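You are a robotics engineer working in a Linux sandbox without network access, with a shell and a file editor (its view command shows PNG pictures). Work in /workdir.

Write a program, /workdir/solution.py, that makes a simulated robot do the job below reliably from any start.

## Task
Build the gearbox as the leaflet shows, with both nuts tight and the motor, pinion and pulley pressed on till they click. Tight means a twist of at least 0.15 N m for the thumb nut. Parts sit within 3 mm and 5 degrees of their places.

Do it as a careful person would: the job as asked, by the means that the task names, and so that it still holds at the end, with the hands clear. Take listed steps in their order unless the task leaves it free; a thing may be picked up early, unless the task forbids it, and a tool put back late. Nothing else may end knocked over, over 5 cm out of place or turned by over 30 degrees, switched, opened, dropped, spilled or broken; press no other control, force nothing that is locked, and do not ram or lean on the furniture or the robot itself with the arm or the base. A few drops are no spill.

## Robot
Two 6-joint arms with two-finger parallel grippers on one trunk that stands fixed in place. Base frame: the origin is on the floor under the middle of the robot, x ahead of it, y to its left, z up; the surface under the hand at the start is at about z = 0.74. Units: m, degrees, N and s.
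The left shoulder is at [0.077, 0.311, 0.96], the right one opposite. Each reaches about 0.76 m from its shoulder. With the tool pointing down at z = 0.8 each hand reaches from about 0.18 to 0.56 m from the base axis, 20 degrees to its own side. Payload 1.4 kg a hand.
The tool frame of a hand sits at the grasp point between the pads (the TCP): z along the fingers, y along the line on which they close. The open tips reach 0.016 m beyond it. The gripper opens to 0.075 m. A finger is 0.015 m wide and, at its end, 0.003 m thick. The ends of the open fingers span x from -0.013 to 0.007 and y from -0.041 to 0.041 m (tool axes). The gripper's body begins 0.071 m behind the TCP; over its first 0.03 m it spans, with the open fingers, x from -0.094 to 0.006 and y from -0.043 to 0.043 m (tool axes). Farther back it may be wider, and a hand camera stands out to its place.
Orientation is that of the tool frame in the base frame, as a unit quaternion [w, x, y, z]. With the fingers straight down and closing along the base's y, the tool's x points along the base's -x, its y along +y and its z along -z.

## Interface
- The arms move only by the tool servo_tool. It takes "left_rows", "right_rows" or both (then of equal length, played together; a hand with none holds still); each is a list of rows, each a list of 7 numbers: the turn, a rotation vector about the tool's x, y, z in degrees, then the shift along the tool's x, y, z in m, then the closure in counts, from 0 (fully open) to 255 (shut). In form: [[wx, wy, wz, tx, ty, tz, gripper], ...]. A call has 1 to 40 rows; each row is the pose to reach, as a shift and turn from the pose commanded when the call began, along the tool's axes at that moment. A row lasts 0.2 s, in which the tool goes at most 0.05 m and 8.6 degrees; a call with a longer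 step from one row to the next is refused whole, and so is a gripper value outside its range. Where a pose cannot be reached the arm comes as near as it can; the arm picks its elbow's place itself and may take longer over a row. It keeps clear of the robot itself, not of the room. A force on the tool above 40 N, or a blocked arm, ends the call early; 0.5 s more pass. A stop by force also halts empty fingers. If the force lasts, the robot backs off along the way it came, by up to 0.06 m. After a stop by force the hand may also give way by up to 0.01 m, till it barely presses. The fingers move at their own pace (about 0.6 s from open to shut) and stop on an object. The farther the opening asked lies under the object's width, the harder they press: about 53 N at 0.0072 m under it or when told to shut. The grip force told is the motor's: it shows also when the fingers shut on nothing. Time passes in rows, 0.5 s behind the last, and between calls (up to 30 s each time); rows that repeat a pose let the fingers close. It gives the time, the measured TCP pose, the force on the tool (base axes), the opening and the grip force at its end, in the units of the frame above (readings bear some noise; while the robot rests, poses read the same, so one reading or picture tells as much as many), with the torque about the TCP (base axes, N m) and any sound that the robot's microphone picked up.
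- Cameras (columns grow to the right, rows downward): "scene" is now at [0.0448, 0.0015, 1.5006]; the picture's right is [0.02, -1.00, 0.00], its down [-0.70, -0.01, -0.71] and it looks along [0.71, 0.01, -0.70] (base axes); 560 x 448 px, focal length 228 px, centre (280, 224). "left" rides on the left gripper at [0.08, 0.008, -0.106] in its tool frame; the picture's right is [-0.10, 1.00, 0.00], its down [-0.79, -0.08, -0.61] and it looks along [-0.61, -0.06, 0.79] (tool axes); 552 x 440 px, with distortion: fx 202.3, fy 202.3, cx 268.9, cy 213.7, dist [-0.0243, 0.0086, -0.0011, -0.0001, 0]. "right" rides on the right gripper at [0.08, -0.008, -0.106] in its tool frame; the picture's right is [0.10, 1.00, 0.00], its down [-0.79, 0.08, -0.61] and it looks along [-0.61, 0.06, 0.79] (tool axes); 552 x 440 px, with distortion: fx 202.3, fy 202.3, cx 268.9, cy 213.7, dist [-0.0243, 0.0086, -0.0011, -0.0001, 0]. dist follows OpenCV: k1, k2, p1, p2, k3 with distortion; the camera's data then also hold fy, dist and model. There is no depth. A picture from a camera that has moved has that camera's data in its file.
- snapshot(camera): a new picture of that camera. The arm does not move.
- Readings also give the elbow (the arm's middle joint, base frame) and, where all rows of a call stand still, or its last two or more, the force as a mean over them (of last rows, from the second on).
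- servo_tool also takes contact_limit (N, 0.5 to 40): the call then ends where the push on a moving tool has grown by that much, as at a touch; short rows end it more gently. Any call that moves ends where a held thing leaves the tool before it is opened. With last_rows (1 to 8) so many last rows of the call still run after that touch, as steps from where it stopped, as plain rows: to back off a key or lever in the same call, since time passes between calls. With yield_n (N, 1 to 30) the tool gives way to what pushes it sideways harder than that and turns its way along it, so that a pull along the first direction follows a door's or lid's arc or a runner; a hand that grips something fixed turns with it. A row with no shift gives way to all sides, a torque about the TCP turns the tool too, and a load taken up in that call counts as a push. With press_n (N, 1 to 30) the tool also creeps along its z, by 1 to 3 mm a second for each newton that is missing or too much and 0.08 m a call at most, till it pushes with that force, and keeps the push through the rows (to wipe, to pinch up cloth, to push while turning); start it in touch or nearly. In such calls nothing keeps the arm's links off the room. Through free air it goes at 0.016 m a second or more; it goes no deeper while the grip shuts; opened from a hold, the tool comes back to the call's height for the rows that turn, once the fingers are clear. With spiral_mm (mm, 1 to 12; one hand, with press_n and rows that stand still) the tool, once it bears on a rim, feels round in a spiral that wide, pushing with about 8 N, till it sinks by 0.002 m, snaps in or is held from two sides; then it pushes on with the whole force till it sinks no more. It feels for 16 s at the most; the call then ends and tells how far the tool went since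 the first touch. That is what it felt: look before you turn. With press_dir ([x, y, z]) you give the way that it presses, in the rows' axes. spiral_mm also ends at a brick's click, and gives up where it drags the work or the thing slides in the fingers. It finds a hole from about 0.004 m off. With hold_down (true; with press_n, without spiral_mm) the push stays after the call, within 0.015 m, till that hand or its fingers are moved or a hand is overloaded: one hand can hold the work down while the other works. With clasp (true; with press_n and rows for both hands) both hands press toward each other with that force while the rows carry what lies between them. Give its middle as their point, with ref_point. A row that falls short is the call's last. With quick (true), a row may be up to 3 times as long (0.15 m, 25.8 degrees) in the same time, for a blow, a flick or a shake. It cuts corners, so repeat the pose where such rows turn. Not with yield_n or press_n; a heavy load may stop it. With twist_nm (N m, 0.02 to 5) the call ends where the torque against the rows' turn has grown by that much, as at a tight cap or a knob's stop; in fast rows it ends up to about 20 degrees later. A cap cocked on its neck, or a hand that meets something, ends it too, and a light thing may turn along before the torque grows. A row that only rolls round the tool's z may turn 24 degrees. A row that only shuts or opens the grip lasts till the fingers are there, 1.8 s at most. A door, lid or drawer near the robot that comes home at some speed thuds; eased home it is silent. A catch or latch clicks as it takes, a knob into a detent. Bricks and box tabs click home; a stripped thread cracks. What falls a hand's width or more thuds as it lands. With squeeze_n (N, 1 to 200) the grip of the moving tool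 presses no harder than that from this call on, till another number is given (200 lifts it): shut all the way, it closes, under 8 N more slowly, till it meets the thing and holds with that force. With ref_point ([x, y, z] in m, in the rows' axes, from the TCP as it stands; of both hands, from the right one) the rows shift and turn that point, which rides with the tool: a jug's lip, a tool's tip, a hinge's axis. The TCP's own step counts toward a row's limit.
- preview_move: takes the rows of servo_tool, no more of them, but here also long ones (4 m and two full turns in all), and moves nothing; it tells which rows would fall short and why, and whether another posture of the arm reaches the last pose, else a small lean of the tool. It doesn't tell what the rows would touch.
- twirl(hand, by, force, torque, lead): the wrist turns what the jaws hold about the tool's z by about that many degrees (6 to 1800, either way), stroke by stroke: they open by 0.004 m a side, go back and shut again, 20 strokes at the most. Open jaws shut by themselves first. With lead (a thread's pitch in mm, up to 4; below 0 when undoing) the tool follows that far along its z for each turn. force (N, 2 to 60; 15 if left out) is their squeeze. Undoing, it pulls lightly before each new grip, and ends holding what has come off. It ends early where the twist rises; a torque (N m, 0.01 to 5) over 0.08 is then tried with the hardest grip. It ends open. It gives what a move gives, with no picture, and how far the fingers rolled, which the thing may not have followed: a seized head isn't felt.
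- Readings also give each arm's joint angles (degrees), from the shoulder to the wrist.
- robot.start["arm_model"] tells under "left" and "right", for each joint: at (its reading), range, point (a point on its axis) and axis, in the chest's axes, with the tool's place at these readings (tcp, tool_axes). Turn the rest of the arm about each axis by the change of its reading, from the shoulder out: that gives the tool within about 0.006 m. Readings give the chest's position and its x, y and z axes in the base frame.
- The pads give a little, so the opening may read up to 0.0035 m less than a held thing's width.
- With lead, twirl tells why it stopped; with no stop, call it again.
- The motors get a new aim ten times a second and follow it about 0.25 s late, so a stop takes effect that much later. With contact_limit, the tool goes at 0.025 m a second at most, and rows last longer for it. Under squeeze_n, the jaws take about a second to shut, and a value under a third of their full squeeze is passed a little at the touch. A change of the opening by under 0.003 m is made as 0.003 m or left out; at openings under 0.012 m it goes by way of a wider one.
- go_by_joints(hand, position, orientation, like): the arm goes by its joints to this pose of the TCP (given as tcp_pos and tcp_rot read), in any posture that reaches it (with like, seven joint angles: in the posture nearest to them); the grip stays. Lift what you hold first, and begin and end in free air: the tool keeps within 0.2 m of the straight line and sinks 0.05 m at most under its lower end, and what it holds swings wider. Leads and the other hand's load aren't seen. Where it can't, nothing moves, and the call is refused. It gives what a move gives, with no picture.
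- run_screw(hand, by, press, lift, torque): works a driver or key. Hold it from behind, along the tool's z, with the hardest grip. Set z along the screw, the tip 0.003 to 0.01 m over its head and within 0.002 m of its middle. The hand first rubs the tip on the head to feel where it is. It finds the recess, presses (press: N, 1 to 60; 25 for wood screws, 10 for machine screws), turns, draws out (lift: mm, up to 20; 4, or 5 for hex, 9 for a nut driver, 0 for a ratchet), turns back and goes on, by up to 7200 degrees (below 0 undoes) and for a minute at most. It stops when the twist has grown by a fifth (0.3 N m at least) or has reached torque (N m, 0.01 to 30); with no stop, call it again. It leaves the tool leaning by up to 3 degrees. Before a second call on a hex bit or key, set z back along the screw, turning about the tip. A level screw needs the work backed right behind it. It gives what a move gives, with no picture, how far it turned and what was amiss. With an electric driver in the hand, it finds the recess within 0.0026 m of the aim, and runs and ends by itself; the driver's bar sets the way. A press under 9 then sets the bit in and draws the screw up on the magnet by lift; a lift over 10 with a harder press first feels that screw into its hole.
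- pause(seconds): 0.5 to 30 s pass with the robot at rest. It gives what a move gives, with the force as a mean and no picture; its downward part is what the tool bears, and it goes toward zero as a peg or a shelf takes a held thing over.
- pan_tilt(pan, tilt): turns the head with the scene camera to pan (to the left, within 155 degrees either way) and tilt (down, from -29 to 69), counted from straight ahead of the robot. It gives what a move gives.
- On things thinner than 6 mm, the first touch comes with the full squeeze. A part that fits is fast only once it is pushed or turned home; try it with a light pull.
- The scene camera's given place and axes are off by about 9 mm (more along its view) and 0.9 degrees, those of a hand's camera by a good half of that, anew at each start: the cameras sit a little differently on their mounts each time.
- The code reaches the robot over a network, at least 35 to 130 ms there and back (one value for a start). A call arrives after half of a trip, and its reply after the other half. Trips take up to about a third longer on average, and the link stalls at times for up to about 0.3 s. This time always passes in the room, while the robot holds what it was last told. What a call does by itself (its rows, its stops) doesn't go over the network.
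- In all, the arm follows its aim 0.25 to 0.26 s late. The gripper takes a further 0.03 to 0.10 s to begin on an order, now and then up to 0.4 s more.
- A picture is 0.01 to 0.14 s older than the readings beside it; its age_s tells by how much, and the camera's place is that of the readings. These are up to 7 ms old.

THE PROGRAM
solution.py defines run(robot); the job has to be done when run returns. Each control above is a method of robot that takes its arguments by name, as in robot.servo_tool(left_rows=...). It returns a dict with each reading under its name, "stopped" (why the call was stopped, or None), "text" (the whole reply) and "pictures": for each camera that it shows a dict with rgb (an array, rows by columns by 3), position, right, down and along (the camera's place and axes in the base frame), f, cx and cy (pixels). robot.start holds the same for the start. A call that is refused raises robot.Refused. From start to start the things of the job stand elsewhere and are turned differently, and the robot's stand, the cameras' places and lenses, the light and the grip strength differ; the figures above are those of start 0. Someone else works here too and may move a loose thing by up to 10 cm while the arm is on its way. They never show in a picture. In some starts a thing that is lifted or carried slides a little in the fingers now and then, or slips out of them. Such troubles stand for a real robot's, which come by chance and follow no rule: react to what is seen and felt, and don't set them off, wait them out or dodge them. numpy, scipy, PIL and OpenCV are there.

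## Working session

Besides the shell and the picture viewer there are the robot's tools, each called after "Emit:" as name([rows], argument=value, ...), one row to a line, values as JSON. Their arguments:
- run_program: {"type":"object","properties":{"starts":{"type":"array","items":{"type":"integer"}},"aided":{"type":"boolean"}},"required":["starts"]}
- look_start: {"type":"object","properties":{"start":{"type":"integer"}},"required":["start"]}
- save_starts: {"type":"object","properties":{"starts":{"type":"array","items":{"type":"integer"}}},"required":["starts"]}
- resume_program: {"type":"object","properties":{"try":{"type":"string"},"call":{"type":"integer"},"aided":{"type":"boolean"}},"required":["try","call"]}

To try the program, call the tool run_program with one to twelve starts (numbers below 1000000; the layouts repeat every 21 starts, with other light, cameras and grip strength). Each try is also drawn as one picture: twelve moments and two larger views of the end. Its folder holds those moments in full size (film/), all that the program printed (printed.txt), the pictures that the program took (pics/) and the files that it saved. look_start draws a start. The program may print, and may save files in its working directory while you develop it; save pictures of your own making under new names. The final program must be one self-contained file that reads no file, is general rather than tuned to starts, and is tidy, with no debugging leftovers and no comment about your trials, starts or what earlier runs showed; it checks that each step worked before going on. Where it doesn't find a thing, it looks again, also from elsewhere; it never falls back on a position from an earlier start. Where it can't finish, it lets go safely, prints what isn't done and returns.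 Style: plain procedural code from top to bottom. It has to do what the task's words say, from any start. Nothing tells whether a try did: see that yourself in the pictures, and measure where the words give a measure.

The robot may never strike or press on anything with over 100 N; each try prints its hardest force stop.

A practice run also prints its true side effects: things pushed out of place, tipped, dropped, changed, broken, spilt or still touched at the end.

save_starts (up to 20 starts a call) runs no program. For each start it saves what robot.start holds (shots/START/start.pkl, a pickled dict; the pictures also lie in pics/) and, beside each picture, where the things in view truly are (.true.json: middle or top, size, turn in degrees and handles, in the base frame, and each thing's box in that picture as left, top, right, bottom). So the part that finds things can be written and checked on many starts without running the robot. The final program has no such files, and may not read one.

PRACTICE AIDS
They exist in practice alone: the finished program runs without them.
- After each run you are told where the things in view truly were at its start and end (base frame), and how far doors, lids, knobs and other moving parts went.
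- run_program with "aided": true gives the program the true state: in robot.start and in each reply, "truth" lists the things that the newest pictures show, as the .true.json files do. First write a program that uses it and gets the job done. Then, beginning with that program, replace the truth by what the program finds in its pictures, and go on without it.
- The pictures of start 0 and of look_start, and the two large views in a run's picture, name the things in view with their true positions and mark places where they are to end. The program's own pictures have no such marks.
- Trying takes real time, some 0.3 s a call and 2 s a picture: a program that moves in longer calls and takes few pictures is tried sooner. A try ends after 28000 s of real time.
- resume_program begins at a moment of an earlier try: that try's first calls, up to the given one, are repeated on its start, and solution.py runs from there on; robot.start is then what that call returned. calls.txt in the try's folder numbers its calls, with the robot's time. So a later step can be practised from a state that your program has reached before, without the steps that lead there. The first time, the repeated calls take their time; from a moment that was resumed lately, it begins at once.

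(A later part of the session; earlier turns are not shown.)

```bash
cd /workdir; cp -r src dev/src_016; cat src/a_shapes.py src/b_state.py
```

```text
"""Builds the gearbox of the leaflet.

Lengths are in millimetres. The bench frame sits on the middle of the green board, x away
from the robot, y to its left, z up. One Kalman filter holds the poses of the board, the
plate, the parts and the cameras, and the errors of the joints; every picture corrects it by
fitting the edges of the known shapes.
"""
from contextlib import suppress
from itertools import product

import cv2
import numpy as np
from scipy.spatial import ConvexHull
from scipy.spatial.distance import cdist
from scipy.spatial.transform import Rotation

HANDS = ("left", "right")
SIDE = {"left": 1, "right": -1}
OTHER = {"left": "right", "right": "left"}
ARM_FRAMES = [*HANDS, *((hand, side) for hand in HANDS for side in (-1, 1))]
UP = np.array([0.0, 0.0, 1.0])


# ---------------------------------------------------------------- poses and shapes

def turn(vector):
    return cv2.Rodrigues(np.asarray(vector, float))[0]


def turn_vector(rotation):
    return Rotation.from_matrix(rotation[:3, :3]).as_rotvec()


def pose(place=(0, 0, 0), rotation=np.eye(3)):
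    matrix = np.eye(4)
    matrix[:3, :3], matrix[:3, 3] = rotation, place
    return matrix


def yawed(degrees):
    return pose(rotation=turn(UP * np.radians(degrees)))


def heading_of(place):
    return np.degrees(np.arctan2(-place[0, 1], place[1, 1]))


def tipping_of(place):
    return np.degrees(np.arccos(np.clip(place[2, 2], -1, 1)))


def inverse(matrix):
    return pose(-matrix[:3, 3] @ matrix[:3, :3], matrix[:3, :3].T)


def difference(place, other):
    return np.r_[place[:3, 3] - other[:3, 3], turn_vector(place @ inverse(other))]


def carried(matrix, points):
    return np.asarray(points, float) @ matrix[:3, :3].T + matrix[:3, 3]


def cross_matrix(vector):
    x, y, z = vector
    return np.array([[0, -z, y], [z, 0, -x], [-y, x, 0]])


def unit(vectors):
    return vectors / (np.linalg.norm(vectors, axis=-1, keepdims=True) + 1e-12)


def solid(corners, stuff, edges="tbs", rough=1.0):
    """A convex solid; edges names those that pictures show well: top, bottom, sides."""
    corners = np.array(corners, float)
    hull = ConvexHull(corners)
    planes, face = np.unique(hull.equations.round(5), axis=0, return_inverse=True)
    low, high = corners.min(0), corners.max(0)
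    lines, ribs = [], []
    for i, (triangle, neighbours) in enumerate(zip(hull.simplices, hull.neighbors)):
        for k, j in enumerate(neighbours):
            a, b = triangle[k - 1], triangle[k - 2]
            heights = corners[[a, b], 2]
            kind = "t" if heights.min() == high[2] else "b" if heights.max() == low[2] else "s"
            if face[i] < face[j]:
                ribs.append(corners[[a, b]])
                if kind in edges:
                    lines.append((a, b, face[i], face[j], "tbs".index(kind)))
    middle = (low + high) / 2
    radius = np.linalg.norm(corners - middle, axis=1).max()
    step = max(1.5, radius / 12)
    ribs = np.vstack([np.linspace(a, b, int(np.linalg.norm(b - a) / step) + 2) for a, b in ribs])
    ribs = ribs[np.unique((ribs / step).round(), axis=0, return_index=True)[1]]
    return dict(corners=corners, ribs=ribs, planes=planes, lines=np.array(lines, int).reshape(-1, 5),
                stuff=stuff, rough=rough, middle=middle, half=(high - low) / 2, radius=radius)


def prism(outline, low, high, *looks):
    return solid([(x, y, z) for x, y in outline for z in (low, high)], *looks)


def box(x, y, half_x, half_y, *rest):
    return prism([(x + i * half_x, y + j * half_y) for i in (-1, 1) for j in (-1, 1)], *rest)


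def circle(radius, count=24):
    angles = (np.arange(count) + 0.5) * 2 * np.pi / count
    return radius * np.c_[np.cos(angles), np.sin(angles)]


def rod(y, radius, *rest):
    return prism(circle(radius * 1.006) + (0, y), *rest)


def double_gear(radius, stuff):
    return [rod(0, radius, 9, 14, stuff, "tbs", 1.6), rod(0, 6.6, 0, 9, stuff, "bs", 1.6)]


# The lowest corner and the middle of a pad, in tool axes.
TIP = np.array([6.7, 0, 16])
PAD = np.array([1.2, 0, 11])


def finger(side):
    """Tip and root of a finger in tool axes, with the pad at y = 0."""
    tip = [(6.7, 0, 16), (6.7, 2.85, 16), (-4.3, 0, 16), (-4.3, 2.6, 16)]
    waist = [(6.9, 0, -6), (6.9, 6.6, -6), (-24.5, 0, -6), (-24.5, 6.6, -6)]
    root = [(7, 0, -66), (7, 22, -47), (7, 22, -66), (-51, 0, -35), (-51, 9, -35),
            (-94, 0, -51), (-94, 10, -51), (-94, 0, -66), (-94, 10, -66)]
    return [solid(np.multiply(tip + waist, (1, side, 1)), "finger", "ts"),
            solid(np.multiply(waist + root, (1, side, 1)), "hand", "")]


def palm(side):
    camera = pose((80, 8 * side, -106), turn((0, -0.66, 0)))
    return [box(-44, 0, 50, 52, -101, -62, "hand", ""),
            prism(circle(34, 12) + (-43, 0), -215, -101, "hand", ""),
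            solid(carried(camera, box(0, 0, 15, 15, -28, 0, "")["corners"]), "lens", ""),
            box(35, 4 * side, 45, 10, -128, -106, "lens", "")]


def board():
    solids = [box(0, 0, 145, 300, -25, 0, "board", "t"),
              prism(circle(4.1) + (-35, 165), 0, 8, "wood", ""),
              box(-132, 231, 7.5, 57, 0, 0.2, "label", "")]
    for i in (-1, 1):
        solids.append(box(100, 2.5 + i * 60, 14.75, 3, 0, 10, "wood"))
        for j in (-1, 1):
            solids.append(box(-5 + i * 39.5, 2.5 + j * 104.5, 3.4, 10.9, 0, 6, "wood"))
            solids.append(box(-5 + i * 28.6, 2.5 + j * 111.9, 7.5, 3.4, 0, 6, "wood"))
    return solids


PILLAR, POCKET, AXLE_1, AXLE_2, AXLE_3, AXLE_4 = 92.5, 62.5, 38.5, 12.5, -15.5, -45.5


def plate():
    return [box(0, 0, 34.7, 107.1, 0, 8, "metal", "t"),
            box(0, POCKET, 10.4, 12.9, 8, 21, "black"),
            box(27.3, POCKET, 3.1, 7.9, 8, 16, "terminal"),
            rod(PILLAR, 3, 8, 64, "steel", "s"), rod(-PILLAR, 3, 8, 64, "steel", "s"),
            rod(AXLE_1, 2, 8, 42, "steel", "s"), rod(AXLE_2, 2, 8, 34, "steel", "s"),
            rod(AXLE_3, 2, 11, 26, "steel", "s"), rod(AXLE_4, 2, 12, 33, "steel", "s"),
            rod(AXLE_3, 5.9, 8, 11, "brass"), rod(AXLE_4, 5.9, 8, 12, "brass")]


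def part_shapes():
    """Each part stands upright on its own origin."""
    can = np.clip(circle(10, 32), (-10, -7.5), (10, 7.5))
    sleeve = [rod(0, 7, 0, 40, "black")]
    nut = [rod(0, 11.8, 4, 14, "black"), rod(0, 7.5, 0, 4, "black", "bs")]
    holes = [rod(y, radius, 4.9, 5.05, "hole", "t")
             for y, radius in ((PILLAR, 3.6), (-PILLAR, 3.6), (AXLE_4, 6))]
    return {
        "motor": [prism(can, 0, 23.5, "mirror", "bs"), prism(can, 23.5, 24, "chrome", "t"),
                  rod(0, 1, 24, 34, "steel", "s")],
        "pinion": [rod(0, 6.6, 0, 10, "orange", "tbs", 1.6)],
        "long spacer": [rod(0, 6, 0, 19, "brass")],
        "short spacer": [rod(0, 6, 0, 11, "grey")],
        "red gear": [rod(0, 24.5, 0, 5, "red", "tbs", 1.6), rod(0, 5.4, 5, 41, "red", "ts"),
                     rod(0, 3, 41, 50, "red", "ts")],
        "blue gear": double_gear(22.5, "blue"),
        "yellow gear": double_gear(20.3, "yellow"),
        "white gear": double_gear(18.3, "white"),
        "first sleeve": sleeve,
        "second sleeve": sleeve,
        "bridge": [box(0, 0, 11, 104.4, 0, 5, "metal", "t"), *holes],
        "first nut": nut,
        "second nut": nut,
        "pulley": [rod(0, 17.8, 9, 12, "teal", "t"), rod(0, 15, 3, 9, "teal", ""),
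                   rod(0, 17.8, 0, 3, "teal", "b")],
    }


SHAPES = part_shapes()

# width: between the pads; low: the fingertips' height on the part; y, seat: its place on the
# plate; entry: the height at which it meets its pin. The order is the leaflet's.
PARTS = {
    "motor": dict(width=15, low=16, y=POCKET, seat=8, entry=21),
    "pinion": dict(width=12.5, low=2.5, y=POCKET, seat=35, entry=42),
    "long spacer": dict(width=12, low=9, y=AXLE_1, seat=8, entry=44),
    "short spacer": dict(width=12, low=3, y=AXLE_2, seat=8, entry=36),
    "red gear": dict(width=11, low=25, y=AXLE_4, seat=12, entry=35),
    "blue gear": dict(width=45, low=6.5, y=AXLE_3, seat=11, entry=28),
    "yellow gear": dict(width=41, low=6.5, y=AXLE_2, seat=19, entry=36),
    "white gear": dict(width=37, low=6.5, y=AXLE_1, seat=27, entry=44),
    "first sleeve": dict(width=14, low=24, y=PILLAR, seat=8, entry=64),
    "second sleeve": dict(width=14, low=24, y=-PILLAR, seat=8, entry=64),
    "bridge": dict(width=22, low=-3, y=0, seat=48, entry=64),
    "first nut": dict(width=24, low=5, y=PILLAR, seat=53, entry=64),
    "second nut": dict(width=24, low=5, y=-PILLAR, seat=53, entry=64),
    "pulley": dict(width=36, low=2, y=AXLE_4, seat=54, entry=62),
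}
PRESSED = ("motor", "pinion", "pulley")
NUTS = ("first nut", "second nut")
PITCH = 1.0

# The degrees by which each part may lie tipped over, and the parts whose two ends are alike.
RESTS = dict.fromkeys(PARTS, (0, 90))
RESTS.update({"red gear": (0, 115.5), "blue gear": (0, 30, 90, 180), "yellow gear": (0, 33, 90, 180),
              "white gear": (0, 38, 90, 180), "bridge": (0,),
              "first nut": (0, 90, 180), "second nut": (0, 90, 180)})
EITHER_WAY = ("pinion", "long spacer", "short spacer", "first sleeve", "second sleeve", "pulley")


def corners_of(name):
    return np.vstack([shape["corners"] for shape in SHAPES[name]])


def height_of(name):
    return corners_of(name)[:, 2].max()


def middle_of(name, place):
    return carried(place, (0, 0, height_of(name) / 2))


def steady_angle(name):
    """The tipping from which a part is sure to fall back on its foot."""
    corners, shapes = corners_of(name), SHAPES[name]
    centre = np.average([s["middle"][2] for s in shapes], weights=[s["half"].prod() for s in shapes])
    return 0.6 * np.degrees(np.arctan2(corners[corners[:, 2] == 0, 1].max(), centre))


def resting(name, rotation):
    """A part's pose when it is turned so, with its middle over the origin and touching the ground."""
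    x, y, _ = middle_of(name, pose(rotation=rotation))
    return pose((-x, -y, -(corners_of(name) @ rotation[2]).min()), rotation)


# ---------------------------------------------------------------- arms

JOINTS = [0, 1, 3, 4, 5, 6]
ELBOW, STRETCHED = 2, np.radians(16)
arms = {}


def set_up_arm(hand, start):
    model = start["arm_model"][hand]
    u, _, vt = np.linalg.svd(np.array(model["tool_axes"]).T)
    chest = np.array(start["chest position"])
    arms[hand] = dict(axes=unit(np.array(model["axis"], float)[JOINTS]),
                      points=(np.array(model["point"])[JOINTS] + chest) * 1000,
                      zero=np.radians(model["at"])[JOINTS],
                      limits=np.radians(model["range"])[JOINTS],
                      tool=pose((model["tcp"] + chest) * 1000, u @ vt))
    arms[hand]["limits"][ELBOW, 0] = STRETCHED + 0.02


def chain(hand, angles):
    """The tool's pose, and each joint's axis and point, in the base frame."""
    arm, link, axes, points = arms[hand], np.eye(4), [], []
    for axis, point, angle in zip(arm["axes"], arm["points"], angles - arm["zero"]):
        axes.append(link[:3, :3] @ axis)
        points.append(link[:3, :3] @ point + link[:3, 3])
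        rotation = turn(axis * angle)
        link = link @ pose(point - rotation @ point, rotation)
    return link @ arm["tool"], axes, points


def forward(hand, angles):
    """The tool's pose in the base frame, and each joint's twist (shift at the origin, turn)."""
    tool, axes, points = chain(hand, angles)
    return tool, np.vstack([np.cross(points, axes).T, np.transpose(axes)])


def backward(hand, goal, angles):
    """Joint angles near the given ones for a tool pose in the base frame, and the miss."""
    for _ in range(25):
        tool, twists = forward(hand, angles)
        twists[:3] -= cross_matrix(tool[:3, 3]) @ twists[3:]
        twists[3:] *= 300
        miss = difference(goal, tool) * np.repeat([1, 300], 3)
        if np.abs(miss).max() < 0.005:
            break
        normal, pull = twists.T @ twists + np.eye(6), twists.T @ miss
        if angles[ELBOW] + np.linalg.solve(normal, pull)[ELBOW] < STRETCHED:
            normal[ELBOW], pull[ELBOW] = np.eye(6)[ELBOW], STRETCHED - angles[ELBOW]
        step = np.linalg.solve(normal, pull)
        angles = angles + step / max(1, np.abs(step).max() / 0.4)
    return angles, np.linalg.norm(miss)


# ---------------------------------------------------------------- the filter

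frames = {}
belief = dict(covariance=np.zeros((0, 0)))

# What hangs on an arm's posture: errors of its six joints, and a shift of its tool.
SAG = np.r_[np.radians([0.15] * 6), [0.5] * 3]


def spread(shift, degrees):
    return np.r_[np.broadcast_to(shift, 3), np.radians(np.broadcast_to(degrees, 3))]


def new_slot(sigmas):
    old = belief["covariance"]
    belief["covariance"] = np.diag(np.r_[np.zeros(len(old)), np.square(sigmas)])
    belief["covariance"][:len(old), :len(old)] = old
    return slice(len(old), len(old) + len(sigmas))


def set_frame(name, parent, local, sigmas, solids=None):
    """Adds a frame, or starts its estimate afresh."""
    frame = frames.setdefault(name, dict(solids=[]))
    if "slot" not in frame:
        frame["slot"] = new_slot(sigmas)
    frame.update(parent=parent, local=local, solids=frame["solids"] if solids is None else solids)
    belief["covariance"][frame["slot"]] = 0
    belief["covariance"][:, frame["slot"]] = 0
    doubt(name, sigmas)


def doubt(name, sigmas):
    slot = frames[name]["slot"]
    belief["covariance"][slot, slot] += np.diag(np.square(sigmas))


def set_up_hand(hand, start):
    set_up_arm(hand, start)
    slot = new_slot(np.r_[np.radians([2] * 6), SAG])
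    frames[hand] = dict(parent="base", slot=slot, errors=np.zeros(15), solids=palm(SIDE[hand]))
    for side in (-1, 1):
        frames[hand, side] = dict(parent=hand, solids=finger(side))
    read_arm(hand, start)
    mount = inverse(read_pose(hand, start)) @ camera_pose(start["pictures"][hand])
    set_up_camera(hand, hand, mount, 1)


def set_up_camera(camera, parent, mount, looseness):
    """A camera's place is least certain along its view."""
    set_frame(camera + " camera", parent, mount, looseness * spread(3.3, 0.4))
    slot, depth = frames[camera + " camera"]["slot"], np.r_[7 * looseness * mount[:3, 2], 0, 0, 0]
    belief["covariance"][slot, slot] += np.outer(depth, depth)


def read_pose(hand, reply):
    rotation = Rotation.from_quat(np.roll(reply[hand + "_tcp_rot"], -1)).as_matrix()
    return pose(np.array(reply[hand + "_tcp_pos"]) * 1000, rotation)


def camera_pose(picture):
    u, _, vt = np.linalg.svd(np.array([picture[k] for k in ("right", "down", "along")]).T)
    return pose(np.array(picture["position"]) * 1000, u @ vt)


def read_arm(hand, reply):
    """Takes in a reading. The errors that hang on the posture fade as it changes."""
    arm, frame = arms[hand], frames[hand]
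    rough = np.radians(reply[hand + "_joint angles"])[JOINTS]
    angles = backward(hand, read_pose(hand, reply), rough)[0]
    kept = np.exp(-np.linalg.norm(angles - arm.get("angles", angles)) / 0.6)
    slot = slice(frame["slot"].start + 6, frame["slot"].stop)
    covariance = belief["covariance"]
    covariance[slot] *= kept
    covariance[:, slot] *= kept
    covariance[slot, slot] += np.diag(SAG ** 2) * (1 - kept ** 2)
    frame["errors"] = frame["errors"] * np.repeat([1, kept], [6, 9])
    arm.update(angles=angles, gap=reply[hand + "_finger_gap"] * 1000)
    for side in (-1, 1):
        frames[hand, side]["local"] = pose((0, side * arm["gap"] / 2, 0))


def joint_errors(hand):
    return frames[hand]["errors"][:6] + frames[hand]["errors"][6:12]


def tool_shift(hand):
    return frames[hand]["errors"][12:]


def located(name):
    """A frame's pose on the bench, and how it twists with the filter's state."""
    if name is None:
        return np.eye(4), np.zeros((6, len(belief["covariance"])))
    frame = frames[name]
    parent, twists = located(frame["parent"])
    if name in HANDS:
        local, own = forward(name, arms[name]["angles"] + joint_errors(name))
        local = pose(tool_shift(name)) @ local
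        twists[:, frame["slot"]] = own_twists(parent, parent) @ np.c_[own, own, np.eye(6, 3)]
    else:
        local = frame["local"]
        if "slot" in frame:
            twists[:, frame["slot"]] = own_twists(parent, parent @ local)
    return parent @ local, twists


def own_twists(parent, child):
    twists = np.kron(np.eye(2), parent[:3, :3])
    twists[:3, 3:] = cross_matrix(child[:3, 3]) @ parent[:3, :3]
    return twists


def where(name, seen_from=None):
    return inverse(located(seen_from)[0]) @ located(name)[0]


def nudge(change):
    for name, frame in frames.items():
        if name in HANDS:
            frame["errors"] = frame["errors"] + change[frame["slot"]]
        elif "slot" in frame:
            step, local = change[frame["slot"]], frame["local"]
            frame["local"] = pose(local[:3, 3] + step[:3], turn(step[3:]) @ local[:3, :3])


def relative(name, other):
    """A frame's pose in another, and how that pose changes with the filter's state."""
    (child, child_twists), (parent, parent_twists) = located(name), located(other)
    slopes = np.linalg.solve(own_twists(parent, child), child_twists - parent_twists)
    return inverse(parent) @ child, slopes


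def attach(name, parent):
    local, slopes = relative(name, parent)
    change = np.eye(len(belief["covariance"]))
    change[frames[name]["slot"]] = slopes
    belief["covariance"] = change @ belief["covariance"] @ change.T
    frames[name].update(parent=parent, local=local)


def constrain(name, other, goal, sigmas):
    """Tells the filter that a frame lies at that pose in another, where the sigmas are finite."""
    local, slopes = relative(name, other)
    miss = difference(goal, local)
    told = np.isfinite(sigmas)
    slopes, covariance = slopes[told], belief["covariance"]
    expected = slopes @ covariance @ slopes.T + np.diag(np.square(sigmas[told]))
    gain = np.linalg.solve(expected, slopes @ covariance).T
    belief["covariance"] = covariance - gain @ expected @ gain.T
    nudge(gain @ miss[told])


def remembered():
    return {name: dict(frame) for name, frame in frames.items()}, belief["covariance"].copy()


def recall(memory):
    frames.clear()
    frames.update({name: dict(frame) for name, frame in memory[0].items()})
    belief["covariance"] = memory[1].copy()


def load_of(hand):
    return [name for name in PARTS if frames[name]["parent"] == hand]


def lose(name):
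    frames[name].update(parent=None, solids=[])


def known(name):
    return bool(frames[name]["solids"])


def seat_of(name):
    return where("plate") @ pose((0, PARTS[name]["y"], PARTS[name]["seat"]))


def offset_of(name):
    """How far a part's foot is from its seat."""
    return where(name)[:3, 3] - seat_of(name)[:3, 3]


def tipped_over(name):
    return tipping_of(where(name)) > 20


def standing(name):
    """A part's place, with its turn only if that matters."""
    place = where(name)
    turned = name in ("bridge", "motor") and not tipped_over(name)
    return pose(place[:3, 3]) @ yawed(heading_of(place) if turned else 0)
```

```bash
cd /workdir; cat src/c_vision.py
```

```text
# ---------------------------------------------------------------- pictures

# log(red / green), log(blue / green) and log(brightness / the board's) of each stuff: on
# upright faces, which mirror the green board, on top faces, and the spread of both.
COLOURS = {
    "room": ((0.08, -0.17, 0.2), (0.08, -0.17, 0.2), (0.08, 0.13, 0.5)),
    "finger": ((0.02, -0.17, -1.05), (0.02, -0.17, -1.05), (0.08, 0.12, 0.35)),
    "board": ((0.3, -0.41, -0.6), (-0.34, -0.44, 0.0), (0.11, 0.13, 0.25)),
    "label": ((0.02, -0.16, 0.25), (0.02, -0.16, 0.25), (0.08, 0.13, 0.6)),
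    "wood": ((0.15, -0.45, -0.3), (0.15, -0.35, 0.3), (0.09, 0.15, 0.4)),
    "metal": ((-0.1, -0.2, -0.1), (0.02, -0.04, 0.33), (0.07, 0.08, 0.22)),
    "steel": ((-0.05, -0.17, -0.1), (0.0, -0.05, 0.3), (0.1, 0.14, 0.5)),
    "mirror": ((-0.28, -0.45, -0.4), (0.0, -0.03, 0.5), (0.17, 0.18, 0.3)),
    "chrome": ((-0.1, -0.2, -0.1), (0.02, -0.04, 0.1), (0.08, 0.09, 0.6)),
    "hole": ((-0.1, -0.2, -0.4), (-0.1, -0.2, -0.4), (0.25, 0.25, 0.6)),
    "terminal": ((-0.4, -0.25, -0.7), (-0.4, -0.25, -0.7), (0.3, 0.15, 0.6)),
    "black": ((-0.15, -0.25, -1.35), (0.02, -0.04, -0.5), (0.12, 0.12, 0.33)),
    "grey": ((-0.12, -0.16, -0.45), (-0.03, -0.05, 0.2), (0.07, 0.08, 0.22)),
    "white": ((-0.04, -0.16, 0.0), (0.0, -0.02, 0.6), (0.05, 0.08, 0.25)),
    "brass": ((-0.03, -1.15, -0.6), (0.18, -0.9, -0.15), (0.13, 0.33, 0.28)),
    "yellow": ((0.2, -1.2, -0.4), (0.11, -1.2, 0.3), (0.08, 0.24, 0.3)),
    "orange": ((0.62, -0.8, -0.8), (0.5, -0.66, 0.1), (0.16, 0.16, 0.3)),
    "red": ((1.15, -0.23, -0.7), (1.02, -0.1, -0.28), (0.27, 0.11, 0.3)),
    "blue": ((-0.43, 0.43, -0.55), (-0.43, 0.47, -0.05), (0.14, 0.13, 0.3)),
    "teal": ((-0.72, -0.41, -0.84), (-0.8, -0.37, -0.25), (0.17, 0.09, 0.35)),
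}


def tints(light):
    """The measures of COLOURS, from linear light."""
    levels = 255 * np.maximum(light, 0) ** 0.45 + 12
    red, green, blue = np.moveaxis(np.log(levels), -1, 0)
    return np.stack([red - green, blue - green, np.log(levels.mean(-1))], -1)


def likeness(tint, stuff, top):
    mean, sigma = COLOURS[stuff][top], COLOURS[stuff][2]
    return 1 / (1 + (np.square((tint - mean) / sigma).sum(-1) / 8) ** 2)


def make_view(camera, picture):
    light = cv2.GaussianBlur((picture["rgb"] / 255).astype(np.float32) ** 2.2, (0, 0), 0.6)
    tint = tints(light)
    green = (tint[..., 0] < -0.13) & (tint[..., 1] < -0.2) & (tint[..., 0] - tint[..., 1] > -0.15)
    tint[..., 2] -= np.median(tint[green, 2]) if green.any() else 0
    return dict(frame=camera + " camera", light=light, tint=tint, green=green,
                focal=np.array([picture["f"], picture.get("fy", picture["f"])]),
                centre=np.array([picture["cx"], picture["cy"]]),
                lens=np.array(picture.get("dist", np.zeros(5)), float))


def distorted(view, flat):
    k1, k2, p1, p2, k3 = view["lens"]
    x, y = flat[..., 0], flat[..., 1]
    r2 = np.minimum(x * x + y * y, 4)
    k = 1 + r2 * (k1 + r2 * (k2 + r2 * k3))
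    return np.stack([x * k + 2 * p1 * x * y + p2 * (r2 + 2 * x * x),
                     y * k + 2 * p2 * x * y + p1 * (r2 + 2 * y * y)], -1)


def project(view, eye, points):
    seen = (points - eye[:3, 3]) @ eye[:3, :3]
    flat = seen[..., :2] / np.maximum(seen[..., 2:], 1)
    return distorted(view, flat) * view["focal"] + view["centre"]


def rays(view, eye, pixels):
    flat = goal = (pixels - view["centre"]) / view["focal"]
    for _ in range(4):
        flat = flat + goal - distorted(view, flat)
    return unit(np.c_[flat, np.ones(len(flat))] @ eye[:3, :3].T)


def in_picture(view, pixels, margin=6):
    size = np.array(view["green"].shape[::-1])
    return ((pixels > margin) & (pixels < size - 1 - margin)).all(-1)


def scenery(left_out=()):
    """All solids, each with its frame's name and pose."""
    return [(name, place, shape) for name, frame in frames.items()
            if frame["solids"] and name not in left_out
            for place in [where(name)] for shape in frame["solids"]]


def obstacles(*left_out):
    """The solids on the bench, the board first, without the hands and what they hold."""
    held = [name for name, frame in frames.items() if frame["parent"] in HANDS]
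    return scenery((*HANDS, *held, *left_out))


def cast(origin, directions, solids, swell=0.0):
    """Distance, solid number and face normal of each ray's first hit."""
    depth, hit = np.full(len(directions), np.inf), np.full(len(directions), -1)
    normal = np.zeros_like(directions)
    for number, (_, place, shape) in enumerate(solids):
        offset = carried(place, shape["middle"]) - origin
        outside = offset @ offset - (shape["radius"] + 4) ** 2
        near = np.flatnonzero(directions @ offset > (np.sqrt(outside) if outside > 0 else -np.inf))
        if not len(near) or (shape["stuff"] == "lens" and outside < 0):
            continue
        normals = shape["planes"][:, :3] @ place[:3, :3].T
        margin = 2.5 if shape["stuff"] == "hand" else swell
        height = normals @ (origin - place[:3, 3]) + shape["planes"][:, 3] - margin
        slope = directions[near] @ normals.T + 1e-12
        entries = np.where(slope < 0, -height / slope, -np.inf)
        entry = entries.max(1)
        leave = np.where(slope > 0, -height / slope, np.inf).min(1)
        first = (0 < entry) & (entry < np.minimum(leave, depth[near]))
        depth[near[first]], hit[near[first]] = entry[first], number
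        normal[near[first]] = normals[entries[first].argmax(1)]
    return depth, hit, normal


def subset(table, kept):
    return {key: column[kept] for key, column in table.items()}


def outline_points(shape, eye, focal):
    """Points, directions and stretch numbers along the edges that a solid shows to the eye."""
    planes, lines = shape["planes"], shape["lines"]
    front = planes[:, :3] @ eye + planes[:, 3] > 0
    sharp = (planes[lines[:, 2], :3] * planes[lines[:, 3], :3]).sum(1) < 0.6
    one, two = front[lines[:, 2]], front[lines[:, 3]]
    lines = lines[(one != two) | (one & sharp & (shape["stuff"] != "finger"))]
    starts = shape["corners"][lines[:, 0]]
    spans = shape["corners"][lines[:, 1]] - starts
    step = min(np.linalg.norm(eye - shape["middle"]), 300) / focal * (2 + shape["radius"] / 100)
    ends = np.cumsum(np.r_[0, np.linalg.norm(spans, axis=1)])
    marks = np.arange(step / 2, ends[-1], step)
    line = np.searchsorted(ends, marks) - 1
    share = (marks - ends[line]) / (ends[line + 1] - ends[line])
    x, y, _ = ((starts + spans / 2 - shape["middle"]) / shape["half"]).T
    stretch = 4 * lines[:, 4] + 2 * (x + 0.9 * y > 0) + (y > 0.9 * x)
    return starts[line] + share[:, None] * spans[line], unit(spans)[line], stretch[line]


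def expected_edges(view, solids):
    """The edge points that should show in the picture, with what lies on either side."""
    eye, pieces = where(view["frame"]), []
    for number, (_, place, shape) in enumerate(solids):
        local, along, stretch = outline_points(shape, carried(inverse(place), eye[:3, 3]),
                                               view["focal"][0])
        pieces.append((local, carried(place, local), along @ place[:3, :3].T,
                       np.full(len(local), number), 12 * number + stretch))
    edges = dict(zip(("local", "point", "along", "solid", "stretch"),
                     map(np.concatenate, zip(*pieces))))
    edges["pixel"] = project(view, eye, edges["point"])
    sight = edges["point"] - eye[:3, 3]
    edges = subset(edges, in_picture(view, edges["pixel"]) & (sight @ eye[:3, 2] > 20))
    sight = edges["point"] - eye[:3, 3]
    depth = cast(eye[:3, 3], unit(sight), solids, -0.2)[0]
    edges = subset(edges, depth > np.linalg.norm(sight, axis=1) - 0.4)
    along = unit(project(view, eye, edges["point"] + 0.1 * edges["along"]) - edges["pixel"])
    edges["across"] = along[:, ::-1] * (1, -1)
    beside = [edges["pixel"] + s * edges["across"] for s in (-0.7, 0.7, -2.2, 2.2)]
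    _, hit, normal = cast(eye[:3, 3], rays(view, eye, np.vstack(beside)), solids)
    stuff = np.array([shape["stuff"] for _, _, shape in solids] + ["room"])[hit].reshape(4, -1)
    normal = normal.reshape(4, -1, 3)
    edges["stuff"], edges["top"] = stuff[:2].T, normal[:2, :, 2].T > 0.7
    edges["clean"] = (stuff[:2] == stuff[2:]).all(0)
    edges["frame"] = np.array([list(frames).index(name) for name, _, _ in solids])[edges["solid"]]
    rough = np.array([shape["rough"] for _, _, shape in solids])[edges["solid"]]
    edges["rough"] = np.hypot(rough, 60 / np.linalg.norm(edges["point"] - eye[:3, 3], axis=1))
    dark = np.isin(stuff[:2], ("black", "finger")).all(0)
    marked = (stuff[0] != stuff[1]) | ((normal[0] * normal[1]).sum(1) < 0.6)
    return subset(edges, marked & ~dark & ~np.isin(stuff, ("hand", "lens")).any(0))


def sampled(image, pixels):
    pixels = pixels.astype(np.float32)
    return cv2.remap(image, pixels[..., 0], pixels[..., 1], cv2.INTER_CUBIC,
                     borderMode=cv2.BORDER_REPLICATE)


def find_edges(view, edges, reach):
    """For each expected point, the offsets of the three likeliest edges across it."""
    widest = int(reach.max() + 3)
    offsets = np.arange(-widest, widest + 0.1, 0.5)
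    across = edges["across"]
    line = edges["pixel"][:, None] + offsets[:, None] * across[:, None]
    aside = 0.8 * across[:, None, ::-1] * (1, -1)
    profile = (sampled(view["light"], line + aside) + sampled(view["light"], line - aside)) / 2
    slope = np.linalg.norm(profile[:, 2:] - profile[:, :-2], axis=2)
    before, peak, after = slope[:, 2:-4], slope[:, 3:-3], slope[:, 4:-2]
    offsets = offsets[4:-4]
    score = peak * 115 / (np.abs(profile[:, 4:-4]).mean(2) + 0.01) ** 0.55
    score *= (peak > before) & (peak >= after) & (np.abs(offsets) <= reach[:, None])
    colours = np.array([[COLOURS[stuff] for stuff in pair] for pair in edges["stuff"]])
    means = np.where(edges["top"][..., None], colours[:, :, 1], colours[:, :, 0])
    sigma = np.linalg.norm(np.hypot(colours[:, :, 2], np.ptp(colours[:, :, :2], axis=2) / 2), axis=1)
    contrast = (means[:, 1] - means[:, 0]) / sigma
    strength = np.square(contrast).sum(1, keepdims=True)
    tint = tints(profile)
    shown = ((tint[:, 8:] - tint[:, :-8]) * (contrast / sigma)[:, None]).sum(2) / (strength + 1e-6)
    score *= np.where(strength > 4, np.clip((shown - 0.08) / 0.3, 0, 1), 1)
    best = np.argsort(-score, axis=1)[:, :3]
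    found = offsets + 0.25 * (before - after) / np.minimum(before - 2 * peak + after, -1e-9)
    found, score = np.take_along_axis(found, best, 1), np.take_along_axis(score, best, 1)
    return np.where((score > 0.3 * score[:, :1]) & (score > 4), found, 1e3)


def edge_slopes(view, edges):
    """Where the edge points now fall, across their edges, and how that hangs on the state."""
    eye, eye_twists = located(view["frame"])
    moved = np.zeros(len(edges["frame"]))
    slopes = np.zeros((len(moved), len(belief["covariance"])))
    for number in np.unique(edges["frame"]):
        own = edges["frame"] == number
        place, twists = located(list(frames)[number])
        points, across = carried(place, edges["local"][own]), edges["across"][own]
        moved[own] = ((project(view, eye, points) - edges["pixel"][own]) * across).sum(1)
        seen = (points - eye[:3, 3]) @ eye[:3, :3]
        pull = across * view["focal"] / seen[:, 2:]
        pull = np.c_[pull, -(pull * seen[:, :2]).sum(1) / seen[:, 2]] @ eye[:3, :3].T
        slopes[own] = np.c_[pull, np.cross(points, pull)] @ (twists - eye_twists)
    return moved, slopes


def fit(view, first_step=None, earlier=False):
    """Corrects the filter by a picture, and notes its edge points with their misses in pixels."""
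    prior = posterior = belief["covariance"]
    change = np.zeros(len(prior)) if first_step is None else first_step
    nudge(change)
    for widest in (8, 5, 3, 1.7, 1, 0.5):
        edges = expected_edges(view, scenery(ARM_FRAMES) + view["hands"] if earlier else scenery())
        if not len(edges["frame"]):
            miss = np.zeros(0)
            break
        slopes = edge_slopes(view, edges)[1]
        sigma = np.sqrt(((slopes @ prior) * slopes).sum(1) + 0.25)
        if sigma.max() < 0.7 * widest:
            continue
        sigma = np.minimum(sigma, widest)
        found = find_edges(view, edges, 2.5 * sigma + 1.7)
        scale = sigma * edges["rough"]
        trust = np.where(edges["clean"], 1, 0.25) * weights_of(edges) / scale ** 2
        trust[(sigma > 2.5) & ~np.isin(edges["stuff"], ("board", "finger")).any(1)] *= 0.2
        for slack in (2, 1.5, 1, 1, 1):
            moved, slopes = edge_slopes(view, edges)
            misses = moved[:, None] - found
            miss = misses[np.arange(len(misses)), np.abs(misses).argmin(1)]
            weight = trust / (1 + (miss / (scale * slack)) ** 2) ** 2
            information = slopes.T @ (slopes * weight[:, None])
            posterior = np.linalg.solve(np.eye(len(prior)) + prior @ information, prior)
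            step = posterior @ (information @ change - slopes.T @ (weight * miss)) - change
            nudge(step)
            change = change + step
    belief["covariance"] = (posterior + posterior.T) / 2
    view.update(eye=where(view["frame"]), edges=dict(edges, miss=miss / edges["rough"]))


def weights_of(edges):
    """Points along one stretch of an edge share their errors, and so count for less."""
    _, stretch, count = np.unique(edges["stretch"], return_inverse=True, return_counts=True)
    return 1 / (1 + count[stretch] / 10)


def edges_of(view, *names):
    numbers = [list(frames).index(name) for name in names]
    return subset(view["edges"], np.isin(view["edges"]["frame"], numbers))


def agreement(views, *names):
    """The share of some frames' edge points that the pictures bear out, and their number."""
    tables = [edges_of(view, *names) for view in views]
    borne = sum(weights_of(edges) @ (np.abs(edges["miss"]) < 0.7) for edges in tables)
    total = sum(weights_of(edges).sum() for edges in tables)
    return borne / max(total, 1e-6), sum(len(edges["miss"]) for edges in tables)


def likeliest_step(views, name, sigmas):
    """Of many changes of a part's pose, the one under which most of its edges show."""
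    draws = np.random.default_rng(0).normal(size=(4000, 6)) * np.linspace(0, 1.3, 4000)[:, None]
    slot, shown, weights = frames[name]["slot"], [], []
    for view in views:
        edges = edges_of(view, name)
        if len(edges["miss"]):
            moved, slopes = edge_slopes(view, edges)
            moved = moved + (draws * sigmas) @ slopes[:, slot].T
            found = find_edges(view, edges, np.minimum(2.5 * moved.std(0) + 3, 40))
            misses = np.abs(moved[..., None] - found).min(2)
            shown.append(1 / (1 + (misses / 1.5 / edges["rough"]) ** 2))
            weights.append(weights_of(edges))
    support = np.average(np.hstack(shown), 1, np.hstack(weights))
    step = np.zeros(len(belief["covariance"]))
    step[slot] = sigmas * draws[np.argmax(support - 0.01 * np.square(draws) @ (sigmas > 0))]
    return step


def best_shift(image, template):
    """By how many pixels a template fits best off the middle of an image."""
    fits = cv2.matchTemplate(image.astype(np.float32), template.astype(np.float32), cv2.TM_CCOEFF_NORMED)
    return np.array(cv2.minMaxLoc(fits)[3]) - np.array(fits.shape[::-1]) // 2


def board_mark(view):
    """A point of the board, and the pixel at which the green of the picture puts it."""
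    eye, green, solids = where(view["frame"]), view["green"][::4, ::4], scenery()
    pixels = np.argwhere(np.ones_like(green))[:, ::-1] * 4.0
    sight = rays(view, eye, pixels)
    depth, hit, _ = cast(eye[:3, 3], sight, solids)
    expected = np.flatnonzero(hit == 0) if (hit == 0).any() else np.zeros(1, int)
    spot = expected[np.argmin(np.square(pixels[expected] - pixels[expected].mean(0)).sum(1))]
    shift = 4 * best_shift(green, (hit == 0).reshape(green.shape)[10:-10, 10:-10])
    return "board", eye[:3, 3] + min(depth[spot], 500) * sight[spot], pixels[spot] + shift


def finger_mark(view, name):
    """A fingertip, and the pixel at which the dark wedge in the picture puts it."""
    eye, place = where(view["frame"]), where(name)
    pixel = project(view, eye, carried(place, TIP))
    window = np.argwhere(np.ones((41, 41)))[:, ::-1] + pixel.round() - 20
    hit = cast(eye[:3, 3], rays(view, eye, window), [(name, place, shape) for shape in finger(name[1])])[1]
    dark = -np.minimum(view["tint"][..., 2], -0.3)
    around = cv2.getRectSubPix(dark.astype(np.float32), (101, 101), tuple(pixel.round()))
    return name, TIP, pixel + best_shift(around, (hit >= 0).reshape(41, 41))


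def coarse_step(view, fingers):
    """The change of state that lays the board and the fingers roughly over their pictures."""
    names, points, pixels = zip(board_mark(view), *(finger_mark(view, name) for name in fingers))
    marks = dict(frame=np.repeat([list(frames).index(name) for name in names], 2),
                 local=np.repeat(points, 2, 0), pixel=np.repeat(pixels, 2, 0),
                 across=np.tile(np.eye(2), (len(names), 1)))
    moved, slopes = edge_slopes(view, marks)
    gain = belief["covariance"] @ slopes.T
    return -gain @ np.linalg.solve(slopes @ gain + np.eye(len(moved)), moved)
```

```bash
cd /workdir; cat src/d_motion.py src/e_search.py
```

```text
# ---------------------------------------------------------------- moving

class Failure(Exception):
    """A step that did not work out."""


job = {}
DRAG = np.radians([0.3, 0.8, 0.7, 0.5, 0.35, 0.25])
FASTEST = np.radians([7, 7, 8, 12, 12, 12])
STIFFNESS = np.array([80, 80, 80, 10, 10, 10])


def call(name, **arguments):
    try:
        reply = getattr(job["robot"], name)(**arguments)
    except job["robot"].Refused as refusal:
        raise Failure(f"{name} was refused ({refusal})") from refusal
    for hand in HANDS:
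        read_arm(hand, reply)
    job["reply"] = reply
    for held in load_of("left") + load_of("right"):
        PARTS[held]["fast"] |= held in PRESSED and "snap" in str(reply.get("heard"))
    return reply


def slipped():
    return "left the tool" in str(job["reply"]["stopped"])


def take_picture(camera):
    return job["robot"].snapshot(camera=camera)["pictures"][camera]


def tool_at(place, heading, tilt, lean=0):
    """A tool pose: fingers down, tilted towards the heading and leant round it."""
    rotation = Rotation.from_euler("ZXY", (heading, lean, 180 - tilt), degrees=True)
    return pose(place, rotation.as_matrix())


def lifted(place, height):
    return pose(UP * height) @ place


def drawn_back(tool, distance):
    """Like lifted, but in the plane of the pads."""
    return pose(distance * unit(UP - tool[2, 1] * tool[:3, 1])) @ tool


def angles_for(hand, goal, near=None):
    """The joint readings at which the tool truly stands at a bench pose, and the miss."""
    near = arms[hand]["angles"] if near is None else near
    errors = joint_errors(hand)
    angles, miss = backward(hand, pose(-tool_shift(hand)) @ where(None, "base") @ goal, near + errors)
    return angles - errors, miss


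def jump(hand, goal):
    """Goes by the joints to a pose in the base frame; the aim is known exactly after it."""
    arm = arms[hand]
    angles = backward(hand, goal, arm["angles"])[0]
    call("go_by_joints", hand=hand, position=(goal[:3, 3] / 1000).tolist(),
         orientation=np.roll(Rotation.from_matrix(goal[:3, :3]).as_quat(), 1).tolist(),
         like=np.degrees(np.insert(angles, 2, 0)).tolist())
    arm.update(aim=angles, adrift=False)


def between(start, end, share):
    rotation = turn(share * turn_vector(end @ inverse(start))) @ start[:3, :3]
    return pose(start[:3, 3] + share * (end[:3, 3] - start[:3, 3]), rotation)


def row_count(start, end, step, degrees):
    return max(np.linalg.norm(end[:3, 3] - start[:3, 3]) / step,
               np.degrees(np.linalg.norm(turn_vector(end @ inverse(start)))) / degrees)


def play(hand, aims, **options):
    """Sends joint aims as rows. Returns whether they all ran."""
    arm, stride = arms[hand], 3 if options.get("quick") else 1
    poses = [forward(hand, arm["aim"])[0]]
    for aim in aims:
        start, end = poses[-1], forward(hand, aim)[0]
        count = int(row_count(start, end, 48, 8.3) / stride) + 1
        poses += [between(start, end, (i + 1) / count) for i in range(count)]
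    closure = float(np.clip(255 * (1 - arm["opening"] / 75), 0, 255))
    for first in range(0, len(poses) - 1, 40):
        steps = [inverse(poses[first]) @ place for place in poses[first + 1:first + 41]]
        rows = [[*np.degrees(turn_vector(s)).tolist(), *(s[:3, 3] / 1000).tolist(), closure]
                for s in steps]
        reply = call("servo_tool", **{hand + "_rows": rows}, **options)
        ran = not reply["stopped"] and "out of reach" not in reply["text"]
        arm.update(aim=aims[-1] if ran else arm["angles"], adrift=arm["adrift"] or not ran)
        for name in load_of(hand):
            if arm["gap"] < 0.6 * arm["held gap"] or slipped():
                lose(name)
                raise Failure(f"the {name} has slipped out")
        if not ran:
            return False
    return True


def led(hand, path, gain=6):
    """Aims that lead a joint path by the friction's dead band, in each joint's direction."""
    arm, aims = arms[hand], []
    lead = arm["aim"] - arm["angles"]
    for before, angles in zip([arm["angles"]] + path, path):
        lead = np.clip(lead + gain * (angles - before), *arm["drag"])
        aims.append(angles + lead)
    return aims


def learn_drag(hand, before, planned):
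    """Joints that have just moved show where their dead band ends."""
    arm = arms[hand]
    lead, moved = arm["aim"] - arm["angles"], arm["angles"] - before
    for side, sign in enumerate((-1, 1)):
        edge = arm["drag"][side]
        slid = (sign * moved > np.radians(0.15)) & (np.abs(planned - edge) < 0.1 * DRAG)
        edge += 0.4 * np.clip(lead - edge, -DRAG, DRAG) * (slid | (sign * (lead - edge) > 0))
    middle, half = arm["drag"].mean(0), np.diff(arm["drag"], axis=0)[0] / 2
    half = np.clip(half, 0.6 * DRAG, 1.8 * DRAG)
    arm["drag"] = np.array([middle - half, middle + half])


def strain(hand, angles, point, newtons):
    """The lead that makes the soft joints press down at a bench point.

    A hard push is slanted along the fingers, which spares the weak wrist."""
    base = where(None, "base")
    tool, twists = forward(hand, angles + joint_errors(hand))
    for slant in np.linspace(0, 0.36, 7):
        force = newtons / 1000 * (slant * unit(tool[:3, 2] * (1, 1, 0)) - base[:3, 2])
        lead = np.r_[force, np.cross(carried(base, point), force)] @ twists / STIFFNESS
        if np.abs(lead[3:]).max() < np.radians(8.5):
            break
    return lead


def within_limits(hand, angles):
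    low, high = arms[hand]["limits"].T
    return np.clip(angles, low + 0.04, high - 0.04)


def joint_path(hand, waypoints, step):
    """Joint readings along straight stretches through bench poses, easing in and out."""
    path, start = [arms[hand]["angles"]] * 4, where(hand)
    for goal in waypoints:
        count = int(row_count(start, goal, step, step / 4.5)) + 1
        for number in range(count):
            angles = angles_for(hand, between(start, goal, (number + 1) / count), path[-1])[0]
            pieces = int(np.abs((angles - path[-1]) / FASTEST).max()) + 1
            path += list(np.linspace(path[-1], angles, pieces + 1)[1:])
        start = goal
    path = within_limits(hand, path + path[-1:] * 4)
    return [np.average(path[i:i + 5], 0, (1, 2, 3, 2, 1)) for i in range(len(path) - 4)]


def move(hand, *waypoints, step=30):
    """Moves through free air."""
    arm = arms[hand]
    path = joint_path(hand, waypoints, step)
    aims = led(hand, path)
    before = ([arm["angles"]] + path)[max(0, len(path) - 4)]
    if not play(hand, aims):
        raise Failure(f"the {hand} arm was stopped ({job['reply']['stopped']})")
    if not arm["adrift"]:
        learn_drag(hand, before, aims[-1] - path[-1])


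def set_opening(hand, opening, **options):
    arms[hand]["opening"] = opening
    play(hand, [arms[hand]["aim"]] * 2, **options)


# ---------------------------------------------------------------- finding things

def find_board():
    """Places the robot on the bench by the green board in the head camera's picture."""
    for pan, tilt in ((0, 50), (30, 50), (-30, 50), (0, 65), (0, 30)):
        call("pan_tilt", pan=pan, tilt=tilt)
        picture = take_picture("scene")
        view, eye = make_view("scene", picture), camera_pose(picture)
        set_up_camera("scene", "base", eye, 1.8)
        green = cv2.morphologyEx(view["green"].astype(np.uint8), cv2.MORPH_OPEN, np.ones((3, 3)))
        count, labels, stats, _ = cv2.connectedComponentsWithStats(green)
        for label in sorted(range(1, count), key=lambda i: -stats[i, cv2.CC_STAT_AREA])[:4]:
            sight = rays(view, eye, np.argwhere(labels == label)[:, ::-1] * 1.0)
            spots = eye[:3, 3] + sight * ((765 - eye[2, 3]) / np.minimum(sight[:, 2:], -0.05))
            middle, sides, angle = cv2.minAreaRect(spots[:, :2].astype(np.float32))
            if abs(max(sides) - 600) > 70 or abs(min(sides) - 290) > 50:
                continue
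            heading = (angle + (90 if sides[0] > sides[1] else 0) + 90) % 180 - 90
            bench = pose((*middle, 765)) @ yawed(heading)
            set_frame("base", None, inverse(bench), spread((15, 15, 6), (0.2, 0.2, 1.5)))
            fit(view)
            if agreement([view], "board")[0] > 0.4:
                return
    raise Failure("the board is not to be seen")


def explain(view):
    """Notes how far the known things let the eye see, and how well they account for each pixel."""
    solids, size, tint = scenery(ARM_FRAMES) + view["hands"], view["green"].shape, view["tint"]
    pixels = np.argwhere(np.ones((size[0] // 2, size[1] // 2)))[:, ::-1] * 2.0 + 0.5
    depth, hit, _ = cast(view["eye"][:3, 3], rays(view, view["eye"], pixels), solids, 0.5)
    view["depth"], hit = (a.reshape(size[0] // 2, -1).repeat(2, 0).repeat(2, 1) for a in (depth, hit))
    stuffs = np.array([shape["stuff"] for _, _, shape in solids] + ["room"])
    view["open"] = ~np.isin(stuffs, ("room", "finger", "hand", "lens"))[hit]
    shaded = view["green"] & (likeness(tint, "teal", 1) < 0.3)
    view["explained"] = np.maximum(likeness(tint, "board", 1), shaded * np.clip(2 + 2 * tint[..., 2], 0, 1))
    for stuff in set(stuffs) & set(COLOURS) - {"board"}:
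        own = cv2.dilate((stuffs == stuff)[hit].astype(np.uint8), np.ones((5, 5))) > 0
        fits = likeness(tint[own], stuff, 0) + likeness(tint[own], stuff, 1)
        view["explained"][own] = np.maximum(view["explained"][own], np.minimum(2 * fits, 1))
    view["gains"] = {}


def gain_map(view, stuff, top):
    """How much better a stuff accounts for each pixel than the known things do."""
    if (stuff, top) not in view["gains"]:
        alike = np.minimum(1.5 * likeness(view["tint"], stuff, top), 1)
        view["gains"][stuff, top] = (alike - view["explained"]) / (alike + view["explained"] + 0.2)
    return view["gains"][stuff, top]


def skin(name, rest, sight):
    """Evenly spread points on the side of a part that is in sight, the stuff and face at each,
    and the area that they cover."""
    right = unit(np.cross(sight, UP))
    plane = np.array([right, np.cross(sight, right)])
    outline = carried(rest, corners_of(name)) @ plane.T
    rows, sides = 21 if name == "bridge" else 11, np.ptp(outline, axis=0)
    marks = (np.argwhere(np.ones((rows, rows))) + 0.5) / rows
    origin = -2000 * sight
    directions = unit((outline.min(0) + marks * sides) @ plane - origin)
    depth, hit, normal = cast(origin, directions, [(name, rest, shape) for shape in SHAPES[name]], -0.7)
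    met = np.flatnonzero(hit >= 0)
    faces = [(SHAPES[name][hit[i]]["stuff"], int(normal[i, 2] > 0.7)) for i in met]
    return origin + directions[met] * depth[met, None], faces, sides.prod() * len(met) / rows ** 2


def pixels_of(view, points):
    """The rows and columns at which bench points fall, and whether they would show there."""
    pixels = project(view, view["eye"], points)
    shown = in_picture(view, pixels, 2)
    column, row = np.moveaxis(np.where(shown[..., None], pixels + 0.5, 0).astype(int), -1, 0)
    shown &= view["depth"][row, column] > np.linalg.norm(points - view["eye"][:3, 3], axis=-1) - 12
    return row, column, shown & view["open"][row, column]


def scores(views, name, rest, spots):
    """How much better the pictures are explained by the part resting at each spot."""
    gain, shows = np.zeros((2, len(spots)))
    for view in views:
        sights = spots - view["eye"][:3, 3]
        near = np.minimum(220 / np.linalg.norm(sights, axis=1), 2) ** 2
        kinds, kind = np.unique((unit(sights) * 3).round(), axis=0, return_inverse=True)
        for own in (kind == number for number in range(len(kinds))):
            sight = unit(sights[own].mean(0) + 1e-6)
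            local, faces, area = skin(name, rest, sight)
            size = area / skin(name, pose(), sight)[2] if tipping_of(rest) > 1 else 1
            row, column, shown = pixels_of(view, spots[own, None] + local)
            better = [gain_map(view, *face)[row[:, i], column[:, i]] for i, face in enumerate(faces)]
            gain[own] += near[own] * size * (np.transpose(better) * shown).mean(1)
            shows[own] += near[own] * shown.mean(1)
    return gain / (shows + 0.2)


def grid(middle, half_x, half_y, step):
    x, y = np.mgrid[-half_x:half_x + 0.1:step, -half_y:half_y + 0.1:step]
    return np.c_[x.ravel(), y.ravel(), 0 * x.ravel()] + middle


def ground(name):
    """Places for a part on the board and on top of what is known to stand on it."""
    sky = 1e5 * UP
    directions = unit(grid((0, 0, 0), 144, 298, 4) - sky)
    spots = sky + directions * cast(sky, directions, obstacles())[0][:, None]
    if name == "bridge":
        heights = spots[:, 2].reshape(73, -1)
        spots[:, 2] = cv2.dilate(heights * (heights < 11), np.ones((7, 51))).ravel()
    return spots


def search(views, name, spots, rest, yaws):
    """The score and the pose of the likeliest place for a part that rests in a given way."""
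    corners = carried(rest, corners_of(name))
    hints = np.zeros(len(spots))
    for view in views:
        best = np.max([gain_map(view, shape["stuff"], top) for shape in SHAPES[name] for top in (0, 1)], 0)
        row, column, shown = pixels_of(view, spots + UP * (corners[:, 2].max() - 3))
        hints += shown * cv2.dilate(np.maximum(cv2.blur(best, (3, 3)), 0), np.ones((5, 5)))[row, column]
    spots = spots[np.argsort(-hints)[:np.clip((hints > 0.1).sum(), 1, 2500 if name == "bridge" else 600)]]
    step = 4
    while step >= 1:
        table = np.array([scores(views, name, yawed(yaw) @ rest, spots) for yaw in yaws])
        i, j = np.unravel_index(table.argmax(), table.shape)
        found = table[i, j], pose(spots[j]) @ yawed(yaws[i]) @ rest
        step /= 2
        spots = grid(spots[j], 2 * step, 2 * step, step)
        if len(yaws) > 1:
            yaws = yaws[i] + (yaws[1] - yaws[0]) / 2 * np.arange(-1, 2)
    return found


def seek(views, name, spots, rests):
    """Scores and poses of the likeliest places for a part, one for each way to rest, the best first."""
    part, found = PARTS[name], []
    for view in views:
        explain(view)
    for degrees in rests:
        yaws = np.arange(0, 360, 20) if degrees % 180 else [0]
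        if degrees == 0:
            yaws = {"bridge": np.arange(-84, 85, 6), "motor": np.arange(-90, 90, 30)}.get(name, yaws)
        rest = resting(name, turn((np.radians(degrees), 0, 0)))
        found.append(search(views, name, spots, rest, yaws))
        if degrees == 90 and name not in EITHER_WAY:
            about_face = heading_of(found[-1][1] @ inverse(rest)) + np.array([160, 180, 200])
            found.append(search(views, name, spots, rest, about_face))
    if part["tried"]:
        on_pin = seat_of(name)[:3, 3] + np.arange(part["entry"] - part["seat"] + 1)[:, None] * UP
        score, place = search(views, name, on_pin, yawed(90 * (name == "motor")), [0])
        found.append((1.2 * score, place))
    note('   seek', name, [('%.2f' % s, int(tipping_of(p)), middle_of(name, p).round().tolist()) for s, p in found])
    return sorted(found, key=lambda pair: -pair[0])


def put_in_mind(name, place):
    """Enters a part that was found into the filter. On the bare board its height is known."""
    aloft = carried(place, corners_of(name))[:, 2].min() > 1
    if tipping_of(place) > 1:
        sigmas = spread((2.5, 2.5, 0.3 + aloft), (1.5 + 1.5 * aloft, 1.5 + 1.5 * aloft, 10))
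    elif name == "bridge":
        sigmas = spread((2.5, 2.5, 1.5), (1.5 * PARTS[name]["tried"], 0, 2))
    else:
        sigmas = spread((2.5, 2.5, 1.5 * aloft), (0, 0, 15 * (name == "motor")))
    set_frame(name, None, place, sigmas, SHAPES[name])


def try_place(views, name, place):
    """Fits a part's edges in earlier pictures, beginning at a guess. Returns the share that shows."""
    put_in_mind(name, place)
    views = [dict(view, frame="earlier camera") for view in views]
    for view in views:
        set_frame("earlier camera", None, view["eye"], spread(0.3, 0.1))
        fit(view, earlier=True)
    return agreement(views, name)[0]
```

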